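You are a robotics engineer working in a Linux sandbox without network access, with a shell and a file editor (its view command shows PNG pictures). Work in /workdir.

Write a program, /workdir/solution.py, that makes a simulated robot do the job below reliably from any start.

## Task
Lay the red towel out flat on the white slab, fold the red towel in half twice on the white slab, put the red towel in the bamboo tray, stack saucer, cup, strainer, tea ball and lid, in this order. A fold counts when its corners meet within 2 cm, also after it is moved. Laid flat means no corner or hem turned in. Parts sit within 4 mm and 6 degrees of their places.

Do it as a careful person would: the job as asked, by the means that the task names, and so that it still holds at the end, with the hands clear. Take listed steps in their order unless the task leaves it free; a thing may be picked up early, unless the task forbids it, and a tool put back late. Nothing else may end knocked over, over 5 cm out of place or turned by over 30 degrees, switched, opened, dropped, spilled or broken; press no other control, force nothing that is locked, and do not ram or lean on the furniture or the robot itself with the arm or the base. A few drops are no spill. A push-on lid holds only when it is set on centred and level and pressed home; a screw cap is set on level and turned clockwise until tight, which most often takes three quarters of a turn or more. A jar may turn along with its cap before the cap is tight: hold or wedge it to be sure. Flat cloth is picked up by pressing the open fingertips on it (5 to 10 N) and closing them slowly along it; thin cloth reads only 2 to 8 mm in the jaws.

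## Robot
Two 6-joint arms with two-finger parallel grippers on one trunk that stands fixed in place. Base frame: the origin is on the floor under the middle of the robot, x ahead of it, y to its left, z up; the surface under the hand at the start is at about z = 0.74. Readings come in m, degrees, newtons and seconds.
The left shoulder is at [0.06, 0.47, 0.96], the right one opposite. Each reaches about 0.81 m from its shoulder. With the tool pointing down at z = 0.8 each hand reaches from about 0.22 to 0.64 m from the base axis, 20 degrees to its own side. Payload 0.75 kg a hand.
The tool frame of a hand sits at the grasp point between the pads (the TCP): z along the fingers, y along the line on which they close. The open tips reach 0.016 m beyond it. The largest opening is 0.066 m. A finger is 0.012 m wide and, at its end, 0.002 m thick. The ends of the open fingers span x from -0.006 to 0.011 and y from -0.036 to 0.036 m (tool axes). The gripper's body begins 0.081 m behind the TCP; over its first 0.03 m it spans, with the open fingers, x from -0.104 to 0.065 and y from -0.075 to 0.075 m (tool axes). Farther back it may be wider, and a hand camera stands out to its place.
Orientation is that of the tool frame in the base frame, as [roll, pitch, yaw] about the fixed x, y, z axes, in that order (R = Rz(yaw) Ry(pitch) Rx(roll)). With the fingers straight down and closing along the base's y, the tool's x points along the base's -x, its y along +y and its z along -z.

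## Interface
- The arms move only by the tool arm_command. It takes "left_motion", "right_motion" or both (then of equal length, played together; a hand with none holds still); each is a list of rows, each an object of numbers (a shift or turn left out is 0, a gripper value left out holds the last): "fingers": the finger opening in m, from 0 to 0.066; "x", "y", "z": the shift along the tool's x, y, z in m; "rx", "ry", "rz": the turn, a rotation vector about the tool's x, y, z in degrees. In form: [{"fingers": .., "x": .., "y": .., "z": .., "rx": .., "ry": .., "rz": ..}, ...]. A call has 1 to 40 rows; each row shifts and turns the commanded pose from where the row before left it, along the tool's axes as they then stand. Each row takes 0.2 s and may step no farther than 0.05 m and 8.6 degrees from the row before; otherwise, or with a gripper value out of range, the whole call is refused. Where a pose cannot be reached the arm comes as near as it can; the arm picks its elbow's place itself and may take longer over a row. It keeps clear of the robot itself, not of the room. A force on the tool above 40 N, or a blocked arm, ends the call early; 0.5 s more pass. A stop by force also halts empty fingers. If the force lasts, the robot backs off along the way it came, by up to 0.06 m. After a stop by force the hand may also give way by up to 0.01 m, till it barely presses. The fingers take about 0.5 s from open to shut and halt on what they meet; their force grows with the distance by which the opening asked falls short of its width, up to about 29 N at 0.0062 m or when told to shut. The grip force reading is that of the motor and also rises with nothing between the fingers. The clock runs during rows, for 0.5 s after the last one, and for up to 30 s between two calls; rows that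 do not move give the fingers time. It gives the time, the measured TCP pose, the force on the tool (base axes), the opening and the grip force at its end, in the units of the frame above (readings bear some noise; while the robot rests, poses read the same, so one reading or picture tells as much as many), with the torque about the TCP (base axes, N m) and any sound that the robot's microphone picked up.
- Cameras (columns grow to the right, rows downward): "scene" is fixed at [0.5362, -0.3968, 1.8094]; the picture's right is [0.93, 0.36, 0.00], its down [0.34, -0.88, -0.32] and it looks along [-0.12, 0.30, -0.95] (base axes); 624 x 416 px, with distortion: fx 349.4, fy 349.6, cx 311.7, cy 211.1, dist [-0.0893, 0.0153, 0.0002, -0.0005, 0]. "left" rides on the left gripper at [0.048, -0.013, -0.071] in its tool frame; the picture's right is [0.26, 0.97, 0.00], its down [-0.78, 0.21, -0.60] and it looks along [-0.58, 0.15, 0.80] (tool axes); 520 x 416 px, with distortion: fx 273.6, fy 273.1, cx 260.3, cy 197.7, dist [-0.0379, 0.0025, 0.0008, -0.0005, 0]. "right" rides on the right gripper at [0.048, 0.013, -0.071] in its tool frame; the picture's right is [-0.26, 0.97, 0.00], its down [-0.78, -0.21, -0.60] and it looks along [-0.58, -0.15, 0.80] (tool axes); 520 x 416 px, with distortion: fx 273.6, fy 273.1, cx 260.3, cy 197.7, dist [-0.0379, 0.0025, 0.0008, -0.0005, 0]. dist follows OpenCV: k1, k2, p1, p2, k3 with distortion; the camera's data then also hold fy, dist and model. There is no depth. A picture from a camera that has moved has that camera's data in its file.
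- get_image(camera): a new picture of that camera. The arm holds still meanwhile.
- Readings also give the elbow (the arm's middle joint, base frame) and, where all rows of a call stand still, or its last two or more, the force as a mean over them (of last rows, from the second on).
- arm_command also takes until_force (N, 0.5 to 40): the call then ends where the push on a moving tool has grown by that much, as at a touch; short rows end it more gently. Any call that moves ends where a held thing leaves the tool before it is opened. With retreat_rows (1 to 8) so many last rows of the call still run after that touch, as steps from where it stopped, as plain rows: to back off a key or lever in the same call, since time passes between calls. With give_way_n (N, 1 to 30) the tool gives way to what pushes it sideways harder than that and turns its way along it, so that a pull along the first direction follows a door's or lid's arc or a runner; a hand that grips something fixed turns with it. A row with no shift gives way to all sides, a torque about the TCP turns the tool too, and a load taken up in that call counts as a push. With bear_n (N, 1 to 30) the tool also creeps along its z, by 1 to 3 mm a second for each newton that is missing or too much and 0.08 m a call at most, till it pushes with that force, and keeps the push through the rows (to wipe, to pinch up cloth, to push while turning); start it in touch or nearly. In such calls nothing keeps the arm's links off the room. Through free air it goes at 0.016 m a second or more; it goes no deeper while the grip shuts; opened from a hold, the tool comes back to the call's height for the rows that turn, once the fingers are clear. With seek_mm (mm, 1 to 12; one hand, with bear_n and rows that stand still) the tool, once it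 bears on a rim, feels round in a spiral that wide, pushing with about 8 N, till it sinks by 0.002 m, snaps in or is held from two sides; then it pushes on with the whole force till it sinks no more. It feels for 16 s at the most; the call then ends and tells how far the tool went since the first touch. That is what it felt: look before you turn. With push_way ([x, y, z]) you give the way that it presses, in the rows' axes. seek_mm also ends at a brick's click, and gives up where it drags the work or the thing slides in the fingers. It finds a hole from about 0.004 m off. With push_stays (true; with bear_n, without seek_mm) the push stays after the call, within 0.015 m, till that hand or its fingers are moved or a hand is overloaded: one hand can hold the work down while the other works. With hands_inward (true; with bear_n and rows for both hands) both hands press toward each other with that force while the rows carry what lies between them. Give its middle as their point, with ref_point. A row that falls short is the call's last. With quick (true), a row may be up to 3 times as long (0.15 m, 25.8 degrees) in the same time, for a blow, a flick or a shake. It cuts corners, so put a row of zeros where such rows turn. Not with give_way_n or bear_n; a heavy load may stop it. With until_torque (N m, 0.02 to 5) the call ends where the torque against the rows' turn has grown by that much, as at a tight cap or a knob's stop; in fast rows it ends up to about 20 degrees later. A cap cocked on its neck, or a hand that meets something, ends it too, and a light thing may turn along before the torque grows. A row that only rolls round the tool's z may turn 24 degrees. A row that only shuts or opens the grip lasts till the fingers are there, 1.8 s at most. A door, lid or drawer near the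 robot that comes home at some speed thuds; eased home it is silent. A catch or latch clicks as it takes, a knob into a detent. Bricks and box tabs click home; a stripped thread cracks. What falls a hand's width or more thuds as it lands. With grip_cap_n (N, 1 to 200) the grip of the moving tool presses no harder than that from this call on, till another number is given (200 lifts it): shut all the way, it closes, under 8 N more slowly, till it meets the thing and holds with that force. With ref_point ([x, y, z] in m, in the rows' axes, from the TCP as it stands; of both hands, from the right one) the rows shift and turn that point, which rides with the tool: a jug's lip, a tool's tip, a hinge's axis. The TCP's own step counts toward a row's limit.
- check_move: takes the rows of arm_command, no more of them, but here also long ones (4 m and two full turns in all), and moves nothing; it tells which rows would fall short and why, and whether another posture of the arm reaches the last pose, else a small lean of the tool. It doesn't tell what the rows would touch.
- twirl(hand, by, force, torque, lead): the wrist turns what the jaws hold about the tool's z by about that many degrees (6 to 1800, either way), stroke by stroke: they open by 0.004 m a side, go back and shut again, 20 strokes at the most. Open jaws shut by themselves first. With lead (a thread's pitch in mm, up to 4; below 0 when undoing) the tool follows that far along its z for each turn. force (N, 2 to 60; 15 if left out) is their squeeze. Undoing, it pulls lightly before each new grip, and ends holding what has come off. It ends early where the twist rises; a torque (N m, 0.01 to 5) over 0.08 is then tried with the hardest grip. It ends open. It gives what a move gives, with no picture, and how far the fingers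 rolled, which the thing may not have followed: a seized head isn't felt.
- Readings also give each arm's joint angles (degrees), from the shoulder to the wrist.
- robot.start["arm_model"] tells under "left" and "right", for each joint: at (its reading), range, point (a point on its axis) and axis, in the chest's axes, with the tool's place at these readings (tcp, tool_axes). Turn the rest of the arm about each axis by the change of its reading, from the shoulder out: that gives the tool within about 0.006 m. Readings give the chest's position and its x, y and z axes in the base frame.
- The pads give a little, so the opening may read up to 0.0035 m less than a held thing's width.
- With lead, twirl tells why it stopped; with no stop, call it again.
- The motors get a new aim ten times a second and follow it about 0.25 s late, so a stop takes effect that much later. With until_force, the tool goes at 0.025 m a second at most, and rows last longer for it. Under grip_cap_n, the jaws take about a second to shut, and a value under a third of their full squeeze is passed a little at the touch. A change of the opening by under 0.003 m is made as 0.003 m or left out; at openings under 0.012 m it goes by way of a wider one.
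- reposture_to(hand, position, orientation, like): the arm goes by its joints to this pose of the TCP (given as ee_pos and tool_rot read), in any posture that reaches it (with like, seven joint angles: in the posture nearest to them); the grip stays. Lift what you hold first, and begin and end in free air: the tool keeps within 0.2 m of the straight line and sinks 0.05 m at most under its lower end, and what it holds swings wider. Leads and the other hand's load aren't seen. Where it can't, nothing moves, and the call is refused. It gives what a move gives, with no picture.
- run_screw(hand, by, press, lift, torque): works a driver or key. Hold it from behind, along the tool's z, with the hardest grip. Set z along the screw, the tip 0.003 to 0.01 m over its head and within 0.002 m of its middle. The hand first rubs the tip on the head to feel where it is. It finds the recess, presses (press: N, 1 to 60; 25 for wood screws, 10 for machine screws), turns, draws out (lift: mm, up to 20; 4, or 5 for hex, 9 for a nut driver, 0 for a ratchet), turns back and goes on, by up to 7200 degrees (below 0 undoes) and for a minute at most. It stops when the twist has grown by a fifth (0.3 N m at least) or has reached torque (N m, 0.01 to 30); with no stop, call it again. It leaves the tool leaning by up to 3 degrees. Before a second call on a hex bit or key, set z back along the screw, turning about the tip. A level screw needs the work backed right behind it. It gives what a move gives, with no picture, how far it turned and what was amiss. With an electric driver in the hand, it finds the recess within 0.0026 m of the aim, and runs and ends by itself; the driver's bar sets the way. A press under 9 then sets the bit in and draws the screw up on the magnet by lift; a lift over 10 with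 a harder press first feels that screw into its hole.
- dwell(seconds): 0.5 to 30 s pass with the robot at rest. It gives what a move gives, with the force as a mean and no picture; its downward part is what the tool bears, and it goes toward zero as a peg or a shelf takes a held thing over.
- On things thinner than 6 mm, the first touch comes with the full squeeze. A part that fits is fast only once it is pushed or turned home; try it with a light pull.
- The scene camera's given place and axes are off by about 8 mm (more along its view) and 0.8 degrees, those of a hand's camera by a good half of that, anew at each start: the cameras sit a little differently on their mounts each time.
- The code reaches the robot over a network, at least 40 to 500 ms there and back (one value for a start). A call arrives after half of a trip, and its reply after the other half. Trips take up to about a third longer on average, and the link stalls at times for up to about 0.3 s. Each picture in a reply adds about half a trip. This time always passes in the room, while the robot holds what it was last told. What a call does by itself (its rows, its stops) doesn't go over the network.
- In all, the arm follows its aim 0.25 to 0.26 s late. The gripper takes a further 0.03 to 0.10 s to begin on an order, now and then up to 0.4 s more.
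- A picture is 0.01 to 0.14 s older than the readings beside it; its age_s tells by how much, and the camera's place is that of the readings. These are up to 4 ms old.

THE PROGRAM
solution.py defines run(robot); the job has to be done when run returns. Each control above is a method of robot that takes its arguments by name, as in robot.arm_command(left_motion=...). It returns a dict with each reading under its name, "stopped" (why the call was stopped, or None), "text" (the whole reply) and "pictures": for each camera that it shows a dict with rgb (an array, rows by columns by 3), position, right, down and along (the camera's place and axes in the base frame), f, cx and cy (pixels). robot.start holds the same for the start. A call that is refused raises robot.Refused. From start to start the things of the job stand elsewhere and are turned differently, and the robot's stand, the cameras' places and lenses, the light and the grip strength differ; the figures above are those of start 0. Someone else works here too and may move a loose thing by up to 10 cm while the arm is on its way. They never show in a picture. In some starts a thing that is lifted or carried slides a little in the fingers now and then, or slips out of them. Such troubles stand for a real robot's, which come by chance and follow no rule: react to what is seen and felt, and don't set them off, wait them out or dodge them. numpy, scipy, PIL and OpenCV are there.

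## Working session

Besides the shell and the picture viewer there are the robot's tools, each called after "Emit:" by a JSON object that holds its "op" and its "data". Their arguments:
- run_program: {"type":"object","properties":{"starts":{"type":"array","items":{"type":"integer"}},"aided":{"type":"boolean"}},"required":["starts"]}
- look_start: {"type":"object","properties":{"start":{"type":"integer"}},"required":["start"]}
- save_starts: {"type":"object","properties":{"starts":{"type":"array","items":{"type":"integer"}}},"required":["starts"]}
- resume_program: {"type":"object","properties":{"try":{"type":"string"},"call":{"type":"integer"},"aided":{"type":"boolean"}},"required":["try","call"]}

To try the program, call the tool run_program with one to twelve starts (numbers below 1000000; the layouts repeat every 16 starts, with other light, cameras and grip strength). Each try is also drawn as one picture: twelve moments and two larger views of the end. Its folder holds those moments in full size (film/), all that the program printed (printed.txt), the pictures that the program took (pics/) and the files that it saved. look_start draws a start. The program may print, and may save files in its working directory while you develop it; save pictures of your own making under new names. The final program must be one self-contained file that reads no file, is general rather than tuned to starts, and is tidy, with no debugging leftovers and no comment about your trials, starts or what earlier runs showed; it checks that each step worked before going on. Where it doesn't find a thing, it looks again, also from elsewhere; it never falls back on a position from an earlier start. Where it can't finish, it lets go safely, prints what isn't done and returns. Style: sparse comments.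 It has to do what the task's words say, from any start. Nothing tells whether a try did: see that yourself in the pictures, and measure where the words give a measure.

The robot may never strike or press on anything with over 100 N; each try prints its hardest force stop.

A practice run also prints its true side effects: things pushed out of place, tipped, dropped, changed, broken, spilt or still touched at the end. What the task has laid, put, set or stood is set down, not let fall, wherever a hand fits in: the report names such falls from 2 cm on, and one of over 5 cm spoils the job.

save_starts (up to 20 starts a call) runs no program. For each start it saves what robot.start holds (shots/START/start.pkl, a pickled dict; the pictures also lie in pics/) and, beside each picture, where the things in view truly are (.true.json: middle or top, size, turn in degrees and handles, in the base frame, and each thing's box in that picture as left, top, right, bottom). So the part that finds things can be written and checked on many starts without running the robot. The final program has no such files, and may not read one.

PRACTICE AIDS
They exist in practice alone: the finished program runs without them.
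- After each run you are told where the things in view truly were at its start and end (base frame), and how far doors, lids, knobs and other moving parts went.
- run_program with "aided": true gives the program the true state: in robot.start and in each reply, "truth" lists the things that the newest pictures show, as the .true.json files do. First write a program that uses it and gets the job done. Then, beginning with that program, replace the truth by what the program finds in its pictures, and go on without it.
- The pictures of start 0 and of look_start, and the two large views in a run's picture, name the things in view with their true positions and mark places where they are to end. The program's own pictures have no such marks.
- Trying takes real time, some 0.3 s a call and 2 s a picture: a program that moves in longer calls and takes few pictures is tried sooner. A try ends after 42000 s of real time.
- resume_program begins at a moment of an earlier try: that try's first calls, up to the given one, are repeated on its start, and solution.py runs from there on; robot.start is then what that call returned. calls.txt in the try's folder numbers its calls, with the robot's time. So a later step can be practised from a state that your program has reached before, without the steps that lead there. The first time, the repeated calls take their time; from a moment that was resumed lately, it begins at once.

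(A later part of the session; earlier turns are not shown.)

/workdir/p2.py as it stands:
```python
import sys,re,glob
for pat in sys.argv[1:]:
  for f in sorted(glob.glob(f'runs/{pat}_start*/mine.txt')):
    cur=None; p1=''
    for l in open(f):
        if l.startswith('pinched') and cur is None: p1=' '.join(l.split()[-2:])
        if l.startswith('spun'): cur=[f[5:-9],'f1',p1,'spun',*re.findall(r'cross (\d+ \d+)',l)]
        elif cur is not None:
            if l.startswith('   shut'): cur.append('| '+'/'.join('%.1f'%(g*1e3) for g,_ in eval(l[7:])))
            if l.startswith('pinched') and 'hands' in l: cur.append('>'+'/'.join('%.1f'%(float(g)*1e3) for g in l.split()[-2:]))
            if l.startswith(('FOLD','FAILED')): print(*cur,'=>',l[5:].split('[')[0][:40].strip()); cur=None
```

```bash
cd /workdir && cat src/dev.py src/tray.py src/main.py src/e62.py; cat mk.sh; cat variant.txt
```

```text
import pickle
np.set_printoptions(precision=4, suppress=True, linewidth=200)
LOG, MOVES = [], []
def truth(rig, name='red towel', reply=None):
    for t in (reply or rig.last).get('truth') or []:
        if t['name'] == name: return t
import sys
_look = Rig.look
def look(self, hand=None, tag=None):
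    if tag is None:
        f, names = sys._getframe(1), []
        while f and len(names) < 8:
            if not f.f_code.co_name.startswith('<'): names.append(f.f_code.co_name)
            f = f.f_back
        tag = next(n for n in names if n not in ('overview', 'stand_back', 'hover', 'see_end', 'look_past'))
    else: names = ['']
    v = _look(self, hand); LOG[-1].update(p=v.p, R=v.R, tag=tag, table=self.table)
    if names[0] == 'overview': tell(self, '%s #%d' % (tag, len(LOG) - 1))
    return v
Rig.look = look
def picture(self, cam):
    self.seen = self.robot.get_image(camera=cam); pic = self.seen['pictures'][cam]
    LOG.append(dict(tag='', cam=cam, pic=dict(pic, rgb=cv2.imencode('.jpg', pic['rgb'], [cv2.IMWRITE_JPEG_QUALITY, 93, cv2.IMWRITE_JPEG_SAMPLING_FACTOR, cv2.IMWRITE_JPEG_SAMPLING_FACTOR_444])[1]), truth=self.seen.get('truth'), q={h.name: h.q.copy() for h in self.hands}, gap={h.name: h.gap for h in self.hands}, off={h.name: h.offset.copy() for h in self.hands}, clock=self.last['clock'], call=len(MOVES)))
    return pic
Rig.picture = picture
_send = Rig.send
def send(self, tracks, **o):
    n = len(next(iter(tracks.values())))
    least = min(space(*(h.balls(*h.forward((tracks[h][k][0] if h in tracks else h.q) + h.offset), (tracks[h][k][1] if h in tracks else None) or h.gap) for h in self.hands)) for k in range(n - 1, -1, -2))
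    if least < 0.012: print('!! hands %.0f mm apart' % (least * 1000), self.last['clock'])
    ok = _send(self, tracks, **o)
    MOVES.append({h.name: dict(aim=h.aim.copy(), goal=h.goal[0], order=h.order.copy(), q=h.q.copy(), F=h.force.copy(), gap=h.gap, moved=h in tracks, tip=h.tip) for h in self.hands} | dict(ok=ok, stopped=self.last['stopped'], clock=self.last['clock'], text=self.last['text'], n=len(next(iter(tracks.values()))), o=o))
    if not ok and not o.get('until_force') and 'held thing' not in str(self.last['stopped']): print('!! call not played', self.last['clock'], self.last['stopped'], [l for l in self.last['text'].split('\n') if 'short' in l])
    return ok
Rig.send = send
def state(rig, tag, h=None):
    s = '%-8s t=%.0f ' % (tag, rig.last['clock'])
    for k in ([h] if h else rig.hands):
        s += '%s %s gap %.4f F %s | ' % (k.name[0], k.tip, k.gap, k.force)
    print(s)
def towel(rig, tag, show=True):
    rig.look(None, tag)
    t = truth(rig, reply=rig.seen)
    if t and show: print('  towel', tag, t['own_corners'], t['lies_open'], t['top_z'], {k: v for k, v in t.items() if k not in ('name', 'centre', 'corners', 'own_corners', 'lies_open', 'top_z', 'box')} or '')
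    return t
def save(**extra):
    pickle.dump(dict(pics=LOG, moves=MOVES, **extra), open('log.pkl', 'wb'))

def mine(rig, p):
    s = np.array(truth(rig, 'white slab', rig.start0)['top'])
    return (np.array(p) - s) @ about_z(rig.slab_yaw).T + rig.slab
def corners_now(rig, tag, show=True):
    t = towel(rig, tag, False); c = mine(rig, t['own_corners'])
    if show: print('  towel', tag, (c * 1000).round().astype(int).tolist(), t['lies_open'], t['top_z'])
    return c
def keep(rig):
    return dict(border=rig.border, table=rig.table, slab=rig.slab, slab_yaw=rig.slab_yaw, scene=rig.scene, hands={h.name: (h.offset, h.shift, h.mount, h.fingers) for h in rig.hands},
                white={h.name if h else 'scene': w for h, w in rig.white.items()})
def resume(rig, run):
    if len(run) == 3:
        import glob
        key = lambda st: np.round(st['pictures']['scene']['position'] if 'scene' in st.get('pictures', {}) else rig.robot.get_image(camera='scene')['pictures']['scene']['position'], 4).tolist()
        me = key({})
        run = next(d.split('/')[-2] for d in glob.glob(f'/workdir/runs/{run}_start*/log.pkl') if key(pickle.load(open(d, 'rb'))['start0']) == me)
    S = pickle.load(open(f'/workdir/runs/{run}/log.pkl', 'rb'))
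    rig.start0 = S.get('start0', S['start']); S = S['state']
    rig.table, rig.slab, rig.slab_yaw, rig.scene = S['table'], S['slab'], S['slab_yaw'], S['scene']
    rig.white = {None: S['white']['scene']}; rig.border = S.get('border') or rig.slab[1] + 0.24
    for h in rig.hands:
        h.offset, h.shift, h.mount, h.fingers = S['hands'][h.name]; rig.white[h] = S['white'][h.name]

def run(robot):
    dog = threading.Timer(float(open('/workdir/dog.txt').read()), lambda: (save(start=robot.start, start0=rig.start0, state=keep(rig)), os._exit(3))); dog.daemon = True; dog.start()
    rig = Rig(robot); rig.start0 = robot.start
    try: job(rig)
    except Trouble as e: print('TROUBLE', e)
    finally: save(start=robot.start, start0=rig.start0, state=keep(rig))

def variant():
    lines = open('/workdir/variant.txt').read().strip().split('\n')
    open('/workdir/variant.txt', 'w').write('\n'.join(lines[1:]) + '\n')
    print('VARIANT', lines[0]); return eval(lines[0])
def spreadof(rig, tag):
    t = towel(rig, tag, False); c = mine(rig, t['own_corners'])
    d = max(dist(a, b) for a in c for b in c)
    print('  %s spread %.0f' % (tag, d * 1000), ((c - at(c.mean(0), rig.table)) * 1000).round().astype(int).tolist(), 'at', c.mean(0)[:2].round(3), t['lies_open'], t['top_z'])
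    return c, mine(rig, t['corners'])
def press_open(rig, hands, to=0.064, force=3):
    down = {h: h.aim for h in hands}
    rig.send({h: [(h.pushing(-force * UP), o) for o in np.linspace(0, to, int(to / 0.008) + 1)] for h in hands}, free=False)
    for h in hands: h.aim = down[h]
    rig.go({h: (h.goal[0] + 0.05 * UP,) for h in hands}, step=0.015)
def audit(rig, path, gap=0.01):
    L, R = rig.hands
    print('  audit', [('' if all(h.reaches(*p[h][:2], 1) for h in p) else 'X', round(space(*(h.balls(*p[h][:2], gap) for h in rig.hands)) * 1000),
          round(min((b[0][:, 2] - b[1])[:14].min() - rig.table for b in (h.balls(*p[h][:2], gap) for h in rig.hands)) * 1000)) for p in path])
    return path
def true_tray(rig):
    rig.look(None, 'tray'); t = truth(rig, 'towel tray', rig.seen)
    return at(mine(rig, t['top']), rig.table), wrap(t['yaw'] + 90 + np.degrees(rig.slab_yaw), 180)
def off_truth(rig, part, foot, axis):
    t = truth(rig, {'saucer': 'green saucer', 'cup': 'green tea cup', 'strainer': 'tea strainer', 'tea ball': 'pressed tea ball', 'lid': 'green cup lid'}[part.name], rig.seen)
    return '' if not t else 'T%s t%d' % (((foot + axis * part.height / 2 - mine(rig, t['centre'])) * 1000).round(1), t['tilt'])
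def tea_report(rig):
    T = {t['name']: t for d in LOG for t in d['truth'] or []}
    c = [np.array(T[n]['centre']) for n in ('green saucer', 'green tea cup', 'tea strainer', 'pressed tea ball', 'green cup lid')]
    print('TEA', [('%.1f' % (dist(c[a], c[b]) * 1000), '%.0f' % ((c[a][2] - c[b][2]) * 1000)) for a, b in ((1, 0), (2, 1), (3, 2), (4, 2))], rig.last['clock'])
import builtins, io
_out = open('mine.txt', 'w')
def print(*a, **k):
    builtins.print(*a, **k, file=_out); _out.flush()
    if str(a[0]).startswith(('TEA', 'TROUBLE', 'RESULT', 'Not done')): builtins.print(*a, **k)
def tell(rig, tag):
    t = truth(rig, reply=rig.seen)
    if t: print('  [%s t=%.0f]' % (tag, rig.last['clock']), ((mine(rig, t['own_corners']) - rig.table * UP) * 1000).round().astype(int).tolist(), 'open', t['lies_open'], 'top', t['top_z'])
    return t

def from_corner(rig, p):
    t = truth(rig, reply=rig.seen)
    if not t: return ''
    d = np.linalg.norm(mine(rig, t['own_corners']) - p, axis=1); return 'T c%d %.0f' % (d.argmin(), d.min() * 1000)
def held_corners(rig):
    if not rig.robot.start.get('truth'): return ''
    rig.look(None, 'taut'); return [from_corner(rig, h.tip) for h in rig.hands]
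import threading, os
def layers(rig, tag, origin, yaw, fresh=True):
    if not rig.robot.start.get('truth') and not rig.seen.get('truth'): return
    if fresh: rig.look(None, tag)
    t = truth(rig, reply=rig.seen)
    if not t: return print('  ', tag, 'hidden')
    c = mine(rig, t['own_corners']); A = np.array([direction(yaw), direction(yaw + 90), UP]).T
    f = lambda p: ((p - at(origin, rig.table)) @ A * 1000).round().astype(int).tolist()
    d = lambda a, b: round(np.linalg.norm(c[a] - c[b]) * 1000)
    print(tag, 't=%.0f' % rig.last['clock'], 'pairs', d(0, 1), d(2, 3), 'cross', d(0, 3), d(1, 2), 'all', max(d(a, b) for a in range(4) for b in range(4)), f(c), *(['hands', f(rig.left.tip), f(rig.right.tip), rig.left.gap, rig.right.gap] if fresh else []))
    return max(v for v in (d(0, 1), d(2, 3), d(0, 3), d(1, 2), 1) if v < 300)
def close_look(rig, tag, middle, yaw, width):
    spots = {h: at(middle + 0.015 * direction(yaw) + h.side * max(width / 2, 0.1) * direction(yaw + 90), rig.table + 0.09) for h in rig.hands}
    rig.go({h: (h.goal[0], h.ease(h.goal[0], tool(yaw)), OPEN) for h in rig.hands}, turn=7)
    rig.go({h: (p, h.ease(p, tool(yaw)), OPEN) for h, p in spots.items()}, rest=1)
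    for h in rig.hands: rig.look(h, tag)
def pile(rig, tag, yaw, fresh=True):
    if not rig.robot.start.get('truth') and not rig.seen.get('truth'): return
    if fresh: rig.look(None, tag)
    t = truth(rig, reply=rig.seen)
    if t:
        c = mine(rig, t['own_corners']); layers(rig, tag, c.mean(0), yaw, False); print('      at', (c.mean(0)[:2] * 1000).round(), 'top', t['top_z'], 'gap', rig.right.gap)
def lowest(rig, h):
    t = truth(rig, reply=rig.seen)
    return t and 'T %.3f' % (h.tip[2] - mine(rig, t['own_corners'])[:, 2].min())
def sides(rig, sheet):
    if dist(*sheet.corners[[0, 3]]) < 0.3: return
    ps = {h: (sheet.corners[k], tool(-90 * h.side + 20 * h.side, 35)) for h, k in zip(rig.hands, (0, 3))}
    rig.go({h: (p - 0.06 * R[:, 2] + 0.02 * UP, h.ease(p, R), OPEN) for h, (p, R) in ps.items() if h is rig.right})
    rig.look(rig.right, 'side')

def fold_views(rig, sheet, floor):
    c = sheet.corners
    if dist(*c[[0, 3]]) > 0.3: hover(rig, {h: c[k] + 0.015 * inward_at(c, k) for h, k in zip(rig.hands, (0, 3))})
    else:
        h = nearer_hand(rig, c[1]); hover(rig, {h: c[1] + 0.015 * inward_at(c, 1)})
    park(rig)
import traceback
LIMIT = 9e9
def failed(rig):
    print('FAILED', repr(sys.exc_info()[1]), [l.split(' in ')[-1] + l.split(',')[1][5:] for l in traceback.format_exc().split('\n') if 'File' in l][1:], rig.last['clock'])


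# ---------------------------------------------------------------- the tray

TRAY, WALL = (0.26, 0.2), 0.007


def find_box(top, mask, size):
    """Centre and heading of the rectangle of this size that mask fills best, and how well (1 at most)."""
    n = len(mask)
    inner = tuple(int(round(s / top.step)) | 1 for s in size[::-1])
    outer = tuple(s + 2 * int(0.012 / top.step) for s in inner)
    best = (-1.0, None, 0.0)
    for steps in (np.arange(-88.0, 90, 4), np.arange(-3, 3.1, 0.5)):
        for yaw in best[2] + steps:
            M = cv2.getRotationMatrix2D((n / 2, n / 2), -yaw, 1)
            level = cv2.warpAffine(mask.astype(np.float32), M, (n, n))
            a, b = (cv2.boxFilter(level, -1, k, normalize=False, borderType=cv2.BORDER_CONSTANT) for k in (inner, outer))
            score = a / np.prod(inner) - 0.5 * (b - a) / (np.prod(outer) - np.prod(inner))
            if score.max() > best[0]:
                spot = np.argwhere(score > score.max() - 0.005).mean(0)
                best = (score.max(), top.places(cv2.invertAffineTransform(M) @ [spot[1], spot[0], 1]), yaw)
    return best[1], wrap(best[2] + 30, 180) - 30, best[0]


def tray_in(view, around):
    top = Top(view, around + 0.018 * UP, 0.4, 0.003)
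    wood = top.seen & bamboo(cv2.GaussianBlur(top.rgb, (0, 0), 1))
    filled = ndimage.binary_fill_holes(top.shaped(wood | top.cloth, cv2.MORPH_CLOSE, 0.012))
    filled &= ndimage.distance_transform_edt(~top.shaped(wood, cv2.MORPH_OPEN, 0.009)) * top.step < 0.09
    centre, yaw, fit = find_box(top, np.where(top.seen, filled * (1 - 0.3 * top.cloth), 0.4), TRAY)
    print('   tray', centre, yaw, round(fit, 2)) #D
    return (at(centre, around[2]), yaw) if fit > 0.55 else None


def find_tray(rig):
    """Centre of the tray and heading of its long side."""
    h, beside = rig.right, rig.slab - [0, 0.38, 0]
    rough = tray_in(rig.look(), beside)
    spots = [rough[0] if rough else beside, beside + [0.1, -0.12, 0], beside + [0, 0.15, 0]]
    for _ in range(6):
        spot = spots.pop(0)
        rig.go({h: (*carry(h, spot + [-0.08, 0, 0.33], 0, 0), OPEN)}, rest=1)
        found = tray_in(rig.look(h), spot)
        if found and dist(found[0], spot) < 0.04:
            return found
        spots = [found[0]] + spots if found else spots + [spot]
    raise Trouble('the tray was not found')


def slide_tray(rig, goal, within):
    """Draws the tray by the middle of its right rim to goal (centre, heading)."""
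    h = rig.right
    for _ in range(5):
        now = find_tray(rig)
        if dist(now[0], goal[0]) < within and abs(now[1] - goal[1]) < 6:
            return
        stages = [[a + share * (b - a) for a, b in zip(now, goal)] for share in np.linspace(0, 1, 5)]
        (p, R), *path = [(c - (TRAY[1] - WALL) / 2 * direction(yaw + 90) + 0.011 * UP, tool(yaw)) for c, yaw in stages]
        rig.go({h: [(p + 0.1 * UP, R, 0.036), (p + 0.03 * UP,)]})
        rig.settle([h], 0.003)
        rig.go({h: (p,)}, step=0.012, free=False)
        rig.fingers([h], 0)
        if 0.003 < h.gap < 0.012:
            rig.tray_home = rig.tray_home or now
            rig.go({h: [(p + 0.002 * UP, R) for p, R in path]}, step=0.02, turn=4, free=False)
        rig.fingers([h], 0.024)
        rig.go({h: (h.goal[0] + 0.1 * UP,)})
    raise Trouble('the tray could not be moved')


def aside(rig):
    """The tray's place while the towel is worked on."""
    return np.array([max(rig.slab[0] - 0.1, 0.36), min(-0.52, rig.slab[1] - 0.48), rig.table]), TOWARD


# ---------------------------------------------------------------- the job

def put_towel_away(rig):
    """Lays the towel flat, folds and stows it, and starts over whenever a step has not come out well."""
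    was_flat = False
    for attempt in range(16):
        if rig.last['clock'] > LIMIT: break #D
        folded_before, was_flat, rig.leeway = was_flat, False, 0.0003 * attempt
        try:
            slide_tray(rig, aside(rig), 0.025)
            corners = flatten(rig, folded_before)
            t = truth(rig, reply=rig.seen); print('FLAT', t and t['lies_open'], t and t['top_z'], rig.last['clock']) #D
            was_flat = True
            return stow(rig, second_fold(rig, *first_fold(rig, corners)))
        except (Slip, Trouble):
            failed(rig) #D
            put_down(rig)
    raise Trouble('it did not come out neatly folded')


def return_tray(rig):
    if rig.tray_home:
        slide_tray(rig, rig.tray_home, 0.012)
        layers(rig, 'RESULT', *rig.tray_home, False) #D
    park(rig, [rig.right])


def let_go_safely(rig):
    try:
        if rig.left.load:
            set_down(rig, rig.left, rig.left.load[0].home)
        put_down(rig)
    except (Slip, Trouble):
        rig.left.load = None
        rig.fingers(rig.hands, OPEN)


def run(robot):
    rig = Rig(robot)
    rig = RIG #D
    steps = [(survey, 4, 'finding the slab, and with it the whole job'), (put_towel_away, 1, 'folding the towel into the tray'),
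             (return_tray, 3, 'putting the tray back'), (stack, 3, 'stacking the tea things'), (park, 1, 'clearing the hands')]
    for step, tries, what in steps:
        for _ in range(tries):
            try:
                step(rig)
                break
            except (Slip, Trouble) as trouble:
                failed(rig) #D
                reason = str(trouble) or 'something slipped'
                let_go_safely(rig)
        else:
            print(f'Not done: {what} ({reason}).')
            if step is survey:
                return

LIMIT = 800
_run = run
def run(robot):
    global RIG
    dog = threading.Timer(float(open('/workdir/dog.txt').read()), lambda: (save(start=robot.start, start0=rig.start0, state=keep(rig)), os._exit(3))); dog.daemon = True; dog.start()
    rig = RIG = Rig(robot); rig.start0 = robot.start
    try:
        _run(robot); rig.look(None, 'end')
        if robot.start.get('truth'): tea_report(rig)
    finally: save(start=robot.start, start0=rig.start0, state=keep(rig))
#!/bin/bash
cd /workdir; f=""; for n in "$@"; do f="$f src/$n.py"; done; cat $f > solution.py; python3 -m py_compile solution.py && date
```

```bash
cd /workdir && cat src/e60.py src/e61.py; python3 p2.py 161; cat callat.py; cat hz.py; nproc
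```

```text
def job(rig):
    resume(rig, '136')
    V.update(variant())
    try:
        r = second_fold(rig, Sheet(stand_back(rig), (LONG, SHORT / 2)))
        if V.get('all'): stow(rig, *r)
    except Slip:
        failed(rig)

def job(rig):
    h = rig.left; res = []
    def once(dq):
        a = h.order; b = a + np.radians(dq)
        r = dict(zip(('x', 'y', 'z', 'rx', 'ry', 'rz'), h.row(a, b))); r2 = dict(zip(('x', 'y', 'z', 'rx', 'ry', 'rz'), h.row(b, a)))
        out = []
        for rows in ([r], [r2], [r, r2] * 3):
            t = rig.last['clock']
            try: rig.last = rig.robot.arm_command(left_motion=rows, quick=True)
            except rig.robot.Refused as e: return print('RESULT refused', dq)
            out.append(round(rig.last['clock'] - t, 1)); out += [rig.last['stopped']] * bool(rig.last['stopped'])
        print('RESULT', dq, 'len %.0f' % (1000 * np.linalg.norm(h.row(a, b)[:3])), out)
    rig.go({h: ([0.4, 0.25, 1.0], tool(-30))})
    for dq in ([0.1,0,0,0,0,0],[8,0,0,0,0,0],[14,0,0,0,0,0],[20,0,0,0,0,0],[0,8,0,0,0,0],[0,14,0,0,0,0],[0,20,0,0,0,0],[0,0,-8,0,0,0],[0,0,-14,0,0,0],[0,0,-20,0,20,0],[0,15,-30,0,15,0],
               [0,0,0,15,0,0],[0,0,0,25,0,0],[0,0,0,0,-15,0],[0,0,0,0,-25,0],[0,0,0,0,0,25]):
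        once(dq)
    builtins.print(rig.robot.start['arm_model']['left'].keys(), rig.last.keys())
161_start32 f1 0.0019 0.0022 spun 5 5 | 1.9/4.1 >1.9/3.4 | 1.9/4.3 >1.9/4.3 | 2.2/7.0 >2.2/7.0 | 1.9/7.4 >1.9/7.4 => D Slip()
161_start33 f1 0.0019 0.0021 spun 5 8 | 5.0/3.7 >2.5/3.0 | 5.4/3.4 >4.0/3.4 => t=594 pairs 25 54 cross 24 8 all 54
161_start33 f1 0.0022 0.0021 spun 6 11 | 2.4/2.1 >1.8/2.1 | 2.2/2.1 >1.8/2.1 | 1.9/3.6 >1.9/2.5 | 1.9/2.5 >1.9/2.5 => D Slip()
161_start34 f1 0.002 0.002 spun 10 8 | 2.0/4.3 >2.0/3.1 | 2.0/4.3 >2.0/4.3 | 2.0/4.3 >2.0/4.3 | 2.0/5.5 >2.0/5.5 => D Slip()
161_start34 f1 0.002 0.002 spun 3 8 | 5.1/2.0 >3.9/2.0 | 5.9/4.3 >3.1/3.5 => t=1007 pairs 14 6 cross 22 6 all 22
161_start35 f1 0.0021 0.0021 spun 10 2 | 4.9/2.3 >3.2/2.3 | 4.2/2.2 >4.2/2.2 | 6.2/2.2 >4.6/2.2 | 3.6/4.6 >3.6/2.3 => D Slip()
161_start36 f1 0.0023 0.0023 spun 10 11 | 1.9/2.3 >1.9/2.3 | 3.4/2.3 >2.7/2.3 | 2.3/2.3 >2.3/2.3 | 3.8/3.4 >3.8/3.4 => t=643 pairs 86 87 cross 15 11 all 87
161_start36 f1 0.0023 0.0023 spun 3 5 | 4.9/2.3 >3.8/2.3 | 4.9/3.4 >3.8/3.4 => t=1161 pairs 34 19 cross 59 11 all 59
161_start37 f1 0.002 0.002 spun 2 10 | 2.0/4.3 >2.0/3.5 | 2.9/2.6 >2.0/2.6 | 2.3/8.4 >2.3/8.4 | 2.3/2.9 >2.3/2.9 => D Slip()
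161_start38 f1 0.002 0.002 spun 3 4 | 5.0/4.3 >4.0/3.2 => t=764 pairs 20 9 cross 2 10 all 20
161_start39 f1 0.0019 0.0021 spun 17 23 | 1.9/10.5 >1.9/10.5 | 2.1/2.9 >2.1/2.9 | 2.2/2.1 >2.2/2.1 | 3.7/5.8 >2.2/4.6 => D Slip()
161_start40 f1 0.0022 0.0022 spun 21 3 => D Trouble('the hands would meet')
161_start40 f1 0.002 0.002 spun 25 4 | 5.0/2.5 >3.9/2.5 | 6.2/4.5 >6.2/3.4 | 4.5/3.4 >3.9/3.4 => t=792 pairs 55 21 cross 48 19 all 61
161_start41 f1 0.002 0.002 spun 3 3 | 3.3/3.3 >3.3/3.3 => t=521 pairs 5 7 cross 15 12 all 16
161_start41 f1 0.002 0.002 spun 5 7 | 5.3/2.6 >4.0/2.0 | 6.3/2.0 >4.6/2.0 | 2.3/2.3 >2.3/2.3 | 4.0/2.3 >4.0/2.3 => D Slip()
161_start42 f1 0.0019 0.0022 spun 2 5 | 5.2/3.3 >4.1/2.2 | 3.3/5.9 >3.3/4.4 => t=681 pairs 4 12 cross 16 7 all 17
161_start43 f1 0.0022 0.0022 spun 11 9 | 1.8/2.9 >1.8/2.2 | 2.6/2.2 >2.6/2.2 | 2.2/2.9 >2.2/2.2 | 2.0/4.2 >2.0/2.2 => D Slip()
161_start43 f1 0.0022 0.0022 spun 13 10 | 5.5/2.4 >3.7/2.4 | 3.7/2.4 >3.7/2.4 | 3.5/2.2 >3.5/2.2 | 5.5/3.1 >3.7/3.1 => t=1348 pairs 60 59 cross 45 42 all 101
import pickle,sys
# callat.py run:picture ... : the call number before that picture
for a in sys.argv[1:]:
    r,k=a.split(':');D=pickle.load(open(f'runs/{r}/log.pkl','rb'))
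    d=D['pics'][int(k)] if k.lstrip('-').isdigit() else next(d for d in D['pics'] if d['tag']==k)
    L=[l.split() for l in open(f'runs/{r}/calls.txt') if l[0].isdigit()]
    print(a,min((l for l in L if l[3]!='get_image'),key=lambda l:abs(float(l[1])-d['clock'])))
import pickle,sys,os,cv2
from mont import mont
# hz.py run:tag,tag : zoomed right-hand pictures round the fingertips
ims=[];lab=[];S=float(os.environ.get('S',2.2))
for a in sys.argv[1:]:
    r,ks=a.split(':');D=pickle.load(open(f'runs/{r}/log.pkl','rb'))
    for i,d in enumerate(D['pics']):
        if d['tag'] in ks.split(',') and d['cam'] in os.environ.get('CAM','right'):
            im=cv2.imdecode(d['pic']['rgb'],1)[::-1,::-1,::-1][190:340,150:370]
            ims.append(cv2.resize(im,None,fx=S,fy=S,interpolation=cv2.INTER_CUBIC));lab.append('%s #%d %s'%(r[:3]+r[9:].join('s '),i,d['tag']))
mont(ims,'v/m.png',int(os.environ.get('C',3)),1,labels=lab)
2
```

```bash
cd /workdir && cat first2.py; S=1.6 C=4 python3 hz.py $(python3 first2.py '161*' 'half shut:r'); for s in 43 34 40 41 33 35 36; do python3 callat.py 161_start$s:second_fold; done
```

```text
import sys,glob,pickle
# indices of pictures following each 'spun' look: first2.py run offsets...
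out=[]
for d in sorted(glob.glob(f'runs/{sys.argv[1]}')):
    P=pickle.load(open(d+'/log.pkl','rb'))['pics']; ks=[]
    for i,p in enumerate(P):
        if p['tag']=='second_fold':
            for tag in sys.argv[2:]:
                t,cam=tag.split(':')
                ks+=[j for j in range(i,min(i+5,len(P))) if P[j]['tag']==t and P[j]['cam'][0]==cam][:1]
    if ks: out.append(d[5:]+':'+','.join(map(str,ks)))
print(' '.join(out))
161_start43:second_fold ['167', '294.1', 's', 'arm_command']
161_start34:second_fold ['146', '306.1', 's', 'arm_command']
161_start40:second_fold ['185', '363.0', 's', 'arm_command']
161_start41:second_fold ['276', '480.2', 's', 'arm_command']
161_start33:second_fold ['255', '524.8', 's', 'arm_command']
161_start35:second_fold ['263', '540.7', 's', 'arm_command']
161_start36:second_fold ['306', '549.9', 's', 'arm_command']Traceback (most recent call last):
  File "/workdir/hz.py", line 11, in <module>
    mont(ims,'v/m.png',int(os.environ.get('C',3)),1,labels=lab)
    ~~~~^^^^^^^^^^^^^^^^^^^^^^^^^^^^^^^^^^^^^^^^^^^^^^^^^^^^^^^
  File "/workdir/mont.py", line 12, in mont
    H=max(i.shape[0] for i in ims);W=max(i.shape[1] for i in ims)
ValueError: max() iterable argument is empty
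```

View /workdir/v/m.png

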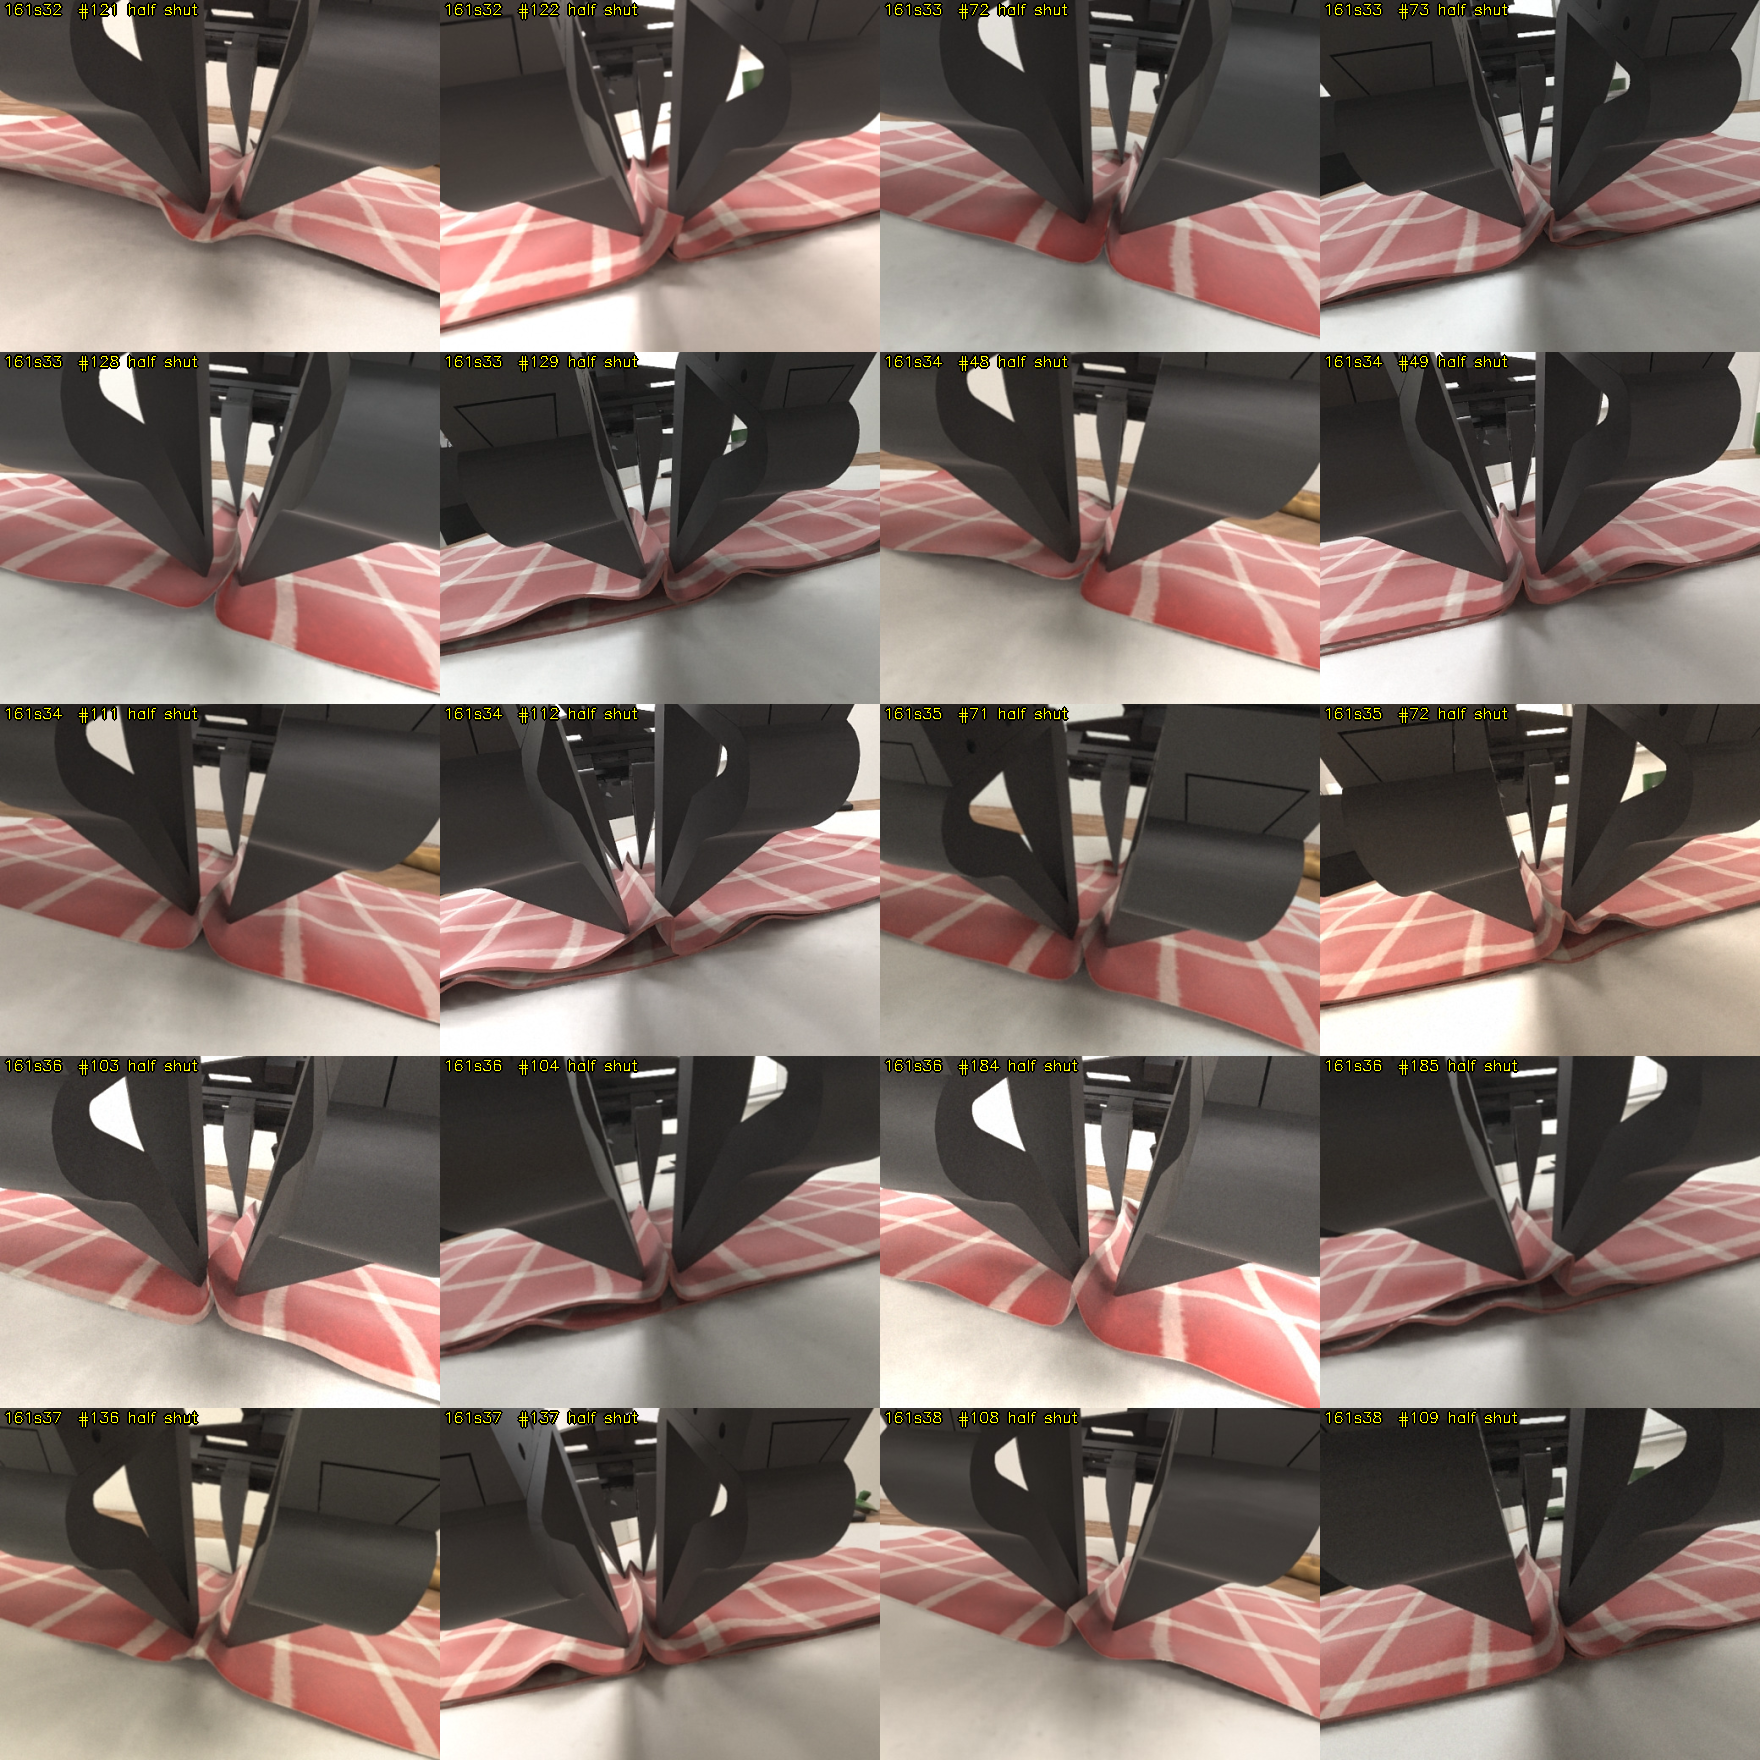

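```bash
cd /workdir && for r in 161_start41 161_start42 161_start38 161_start34; do echo $r; grep -E "^(spun|pinched|raised|hang|touch|laid|freed|FOLD|RESULT)" runs/$r/mine.txt | awk '/^spun/{p=1} p{print} /^RESULT/{p=0}' | grep -B7 -A2 "^freed" | cut -c1-190; done
```

```text
161_start41
spun t=480 pairs 397 397 cross 3 3 all 400 [[-198, 66, 1], [199, 65, 1], [201, 65, 3], [-196, 66, 3]]
pinched t=495 pairs 359 358 cross 3 2 all 360 [[-179, 67, 1], [180, 62, 1], [181, 63, 3], [-177, 66, 3]] hands [-1, -47, 6] [0, 44, 7] 0.0033 0.0033
raised t=496 pairs 353 351 cross 4 2 all 354 [[-177, 68, 1], [176, 63, 1], [176, 63, 3], [-174, 66, 3]] hands [-1, -47, 38] [1, 46, 33] 0.0033 0.0033
hang t=504 pairs 2 26 cross 19 12 all 26 [[-312, 60, 43], [-312, 61, 45], [-301, 66, 44], [-321, 61, 60]] hands [-294, -48, 228] [-295, 45, 229] 0.0033 0.003
touch t=505 pairs 5 6 cross 9 11 all 13 [[-196, 79, 7], [-192, 76, 5], [-185, 83, 1], [-187, 80, 6]] hands [-78, -46, 91] [-77, 48, 94] 0.0033 0.003
laid t=508 pairs 5 9 cross 9 13 all 17 [[-189, 72, 7], [-184, 71, 5], [-174, 78, 1], [-181, 74, 7]] hands [-7, -44, 12] [-9, 45, 16] 0.004 0.003
freed t=515 pairs 5 7 cross 15 12 all 16 [[-197, 53, 7], [-192, 52, 5], [-184, 60, 1], [-182, 56, 7]] hands [22, -51, 66] [27, 42, 68] 0.0498 0.0502
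FOLD t=521 pairs 5 7 cross 15 12 all 16 [[-102, 65, 7], [-98, 64, 5], [-89, 72, 1], [-87, 68, 7]]
pinched t=1058 pairs 389 372 cross 231 235 all 446 [[217, 195, 8], [226, -194, 1], [-8, -190, 17], [-13, 182, 13]] hands [4, -170, 0] [-2, 168, 1] 0.0023 0.002
161_start42
spun t=610 pairs 395 391 cross 2 5 all 395 [[197, 63, 1], [-198, 64, 1], [-194, 61, 3], [197, 65, 3]]
pinched t=631 pairs 357 352 cross 2 5 all 357 [[177, 65, 1], [-180, 66, 1], [-176, 65, 3], [176, 66, 3]] hands [0, -43, 5] [-3, 47, 8] 0.0041 0.0022
pinched t=648 pairs 355 350 cross 2 5 all 355 [[176, 68, 1], [-179, 59, 1], [-175, 57, 3], [175, 68, 3]] hands [2, -43, 5] [-1, 44, 6] 0.0033 0.0044
raised t=650 pairs 352 347 cross 2 5 all 352 [[174, 65, 1], [-177, 59, 1], [-174, 57, 3], [174, 65, 3]] hands [1, -48, 26] [1, 41, 30] 0.0033 0.0044
hang t=660 pairs 4 16 cross 5 20 all 21 [[-295, 61, 40], [-299, 58, 41], [-306, 69, 56], [-295, 63, 45]] hands [-290, -42, 227] [-293, 47, 227] 0.0033 0.0041
touch t=662 pairs 5 7 cross 12 9 all 12 [[-199, 61, 2], [-201, 65, 4], [-193, 70, 6], [-189, 68, 1]] hands [-83, -45, 93] [-90, 44, 97] 0.0033 0.0041
laid t=665 pairs 5 6 cross 12 8 all 12 [[-174, 63, 2], [-175, 67, 4], [-168, 70, 6], [-164, 70, 1]] hands [1, -45, 16] [1, 46, 18] 0.0033 0.0041
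freed t=673 pairs 4 12 cross 16 7 all 17 [[-160, 93, 2], [-162, 96, 3], [-156, 98, 6], [-145, 98, 1]] hands [17, -47, 64] [33, 47, 66] 0.05 0.0496
FOLD t=681 pairs 4 12 cross 16 7 all 17 [[-95, 60, 2], [-97, 64, 3], [-92, 66, 6], [-81, 69, 1]]
FOLD t=725 pairs 5 7 cross 10 5 all 10 [[-97, 62, 8], [-99, 66, 10], [-94, 67, 12], [-89, 68, 7]]
161_start38
spun t=716 pairs 394 394 cross 3 4 all 396 [[-199, 67, 2], [195, 65, 2], [198, 62, 1], [-196, 68, 1]]
pinched t=734 pairs 354 355 cross 2 4 all 357 [[-178, 73, 2], [176, 63, 1], [178, 59, 1], [-177, 74, 1]] hands [-4, -43, 7] [0, 42, 7] 0.004 0.0032
raised t=736 pairs 345 346 cross 2 4 all 348 [[-173, 69, 2], [172, 63, 1], [174, 60, 1], [-171, 70, 1]] hands [-1, -48, 31] [2, 38, 29] 0.004 0.0032
hang t=744 pairs 18 8 cross 12 3 all 18 [[-306, 69, 51], [-289, 69, 44], [-290, 67, 42], [-296, 66, 48]] hands [-289, -42, 225] [-294, 47, 224] 0.0037 0.003
touch t=746 pairs 16 7 cross 2 8 all 16 [[-193, 69, 6], [-179, 76, 3], [-184, 70, 4], [-191, 69, 5]] hands [-82, -43, 99] [-83, 47, 100] 0.0035 0.0027
laid t=749 pairs 17 7 cross 2 9 all 17 [[-181, 65, 6], [-166, 73, 3], [-172, 67, 3], [-179, 66, 5]] hands [-3, -46, 10] [-4, 43, 12] 0.004 0.003
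freed t=756 pairs 20 9 cross 2 10 all 20 [[-169, 98, 5], [-150, 102, 3], [-159, 97, 3], [-167, 99, 4]] hands [15, -47, 63] [32, 50, 70] 0.05 0.0505
FOLD t=764 pairs 20 9 cross 2 10 all 20 [[-100, 64, 5], [-83, 72, 3], [-90, 65, 3], [-99, 65, 4]]
RESULT t=969 pairs 279 333 cross 67 114 all 385 [[240, 543, 4], [-28, 467, 11], [-141, 487, 8], [192, 497, 2]]
161_start34
spun t=931 pairs 392 392 cross 3 8 all 395 [[-195, 67, 1], [197, 67, 8], [200, 65, 1], [-192, 67, 1]]
pinched t=954 pairs 354 367 cross 8 10 all 367 [[-175, 64, 1], [180, 61, 8], [187, 59, 2], [-180, 59, 1]] hands [1, -44, 4] [2, 42, 6] 0.0039 0.002
pinched t=976 pairs 345 359 cross 17 5 all 359 [[-166, 74, 1], [179, 65, 7], [180, 66, 2], [-178, 62, 1]] hands [2, -44, 5] [-1, 46, 7] 0.0031 0.0035
raised t=978 pairs 336 349 cross 17 5 all 349 [[-161, 76, 1], [175, 62, 7], [176, 62, 2], [-173, 64, 1]] hands [0, -48, 30] [1, 43, 30] 0.0031 0.0035
hang t=987 pairs 34 9 cross 19 21 all 34 [[-303, 69, 57], [-280, 56, 37], [-300, 60, 38], [-299, 54, 45]] hands [-291, -43, 227] [-294, 47, 221] 0.0031 0.0031
touch t=988 pairs 3 6 cross 10 5 all 10 [[-177, 77, 3], [-178, 76, 1], [-183, 77, 3], [-185, 71, 4]] hands [-80, -46, 97] [-79, 46, 99] 0.0031 0.0031
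laid t=992 pairs 4 6 cross 12 5 all 12 [[-172, 73, 3], [-176, 71, 1], [-181, 72, 3], [-182, 66, 4]] hands [-6, -47, 10] [-10, 43, 17] 0.0035 0.0035
freed t=999 pairs 14 6 cross 22 6 all 22 [[-166, 80, 1], [-176, 70, 1], [-182, 71, 3], [-182, 65, 4]] hands [19, -46, 64] [33, 47, 65] 0.0503 0.0499
FOLD t=1007 pairs 14 6 cross 22 6 all 22 [[-86, 70, 1], [-95, 60, 1], [-101, 60, 3], [-101, 54, 4]]
RESULT t=1046 pairs 14 6 cross 22 6 all 22 [[151, 336, 1], [149, 350, 1], [153, 354, 3], [148, 358, 4]]
```

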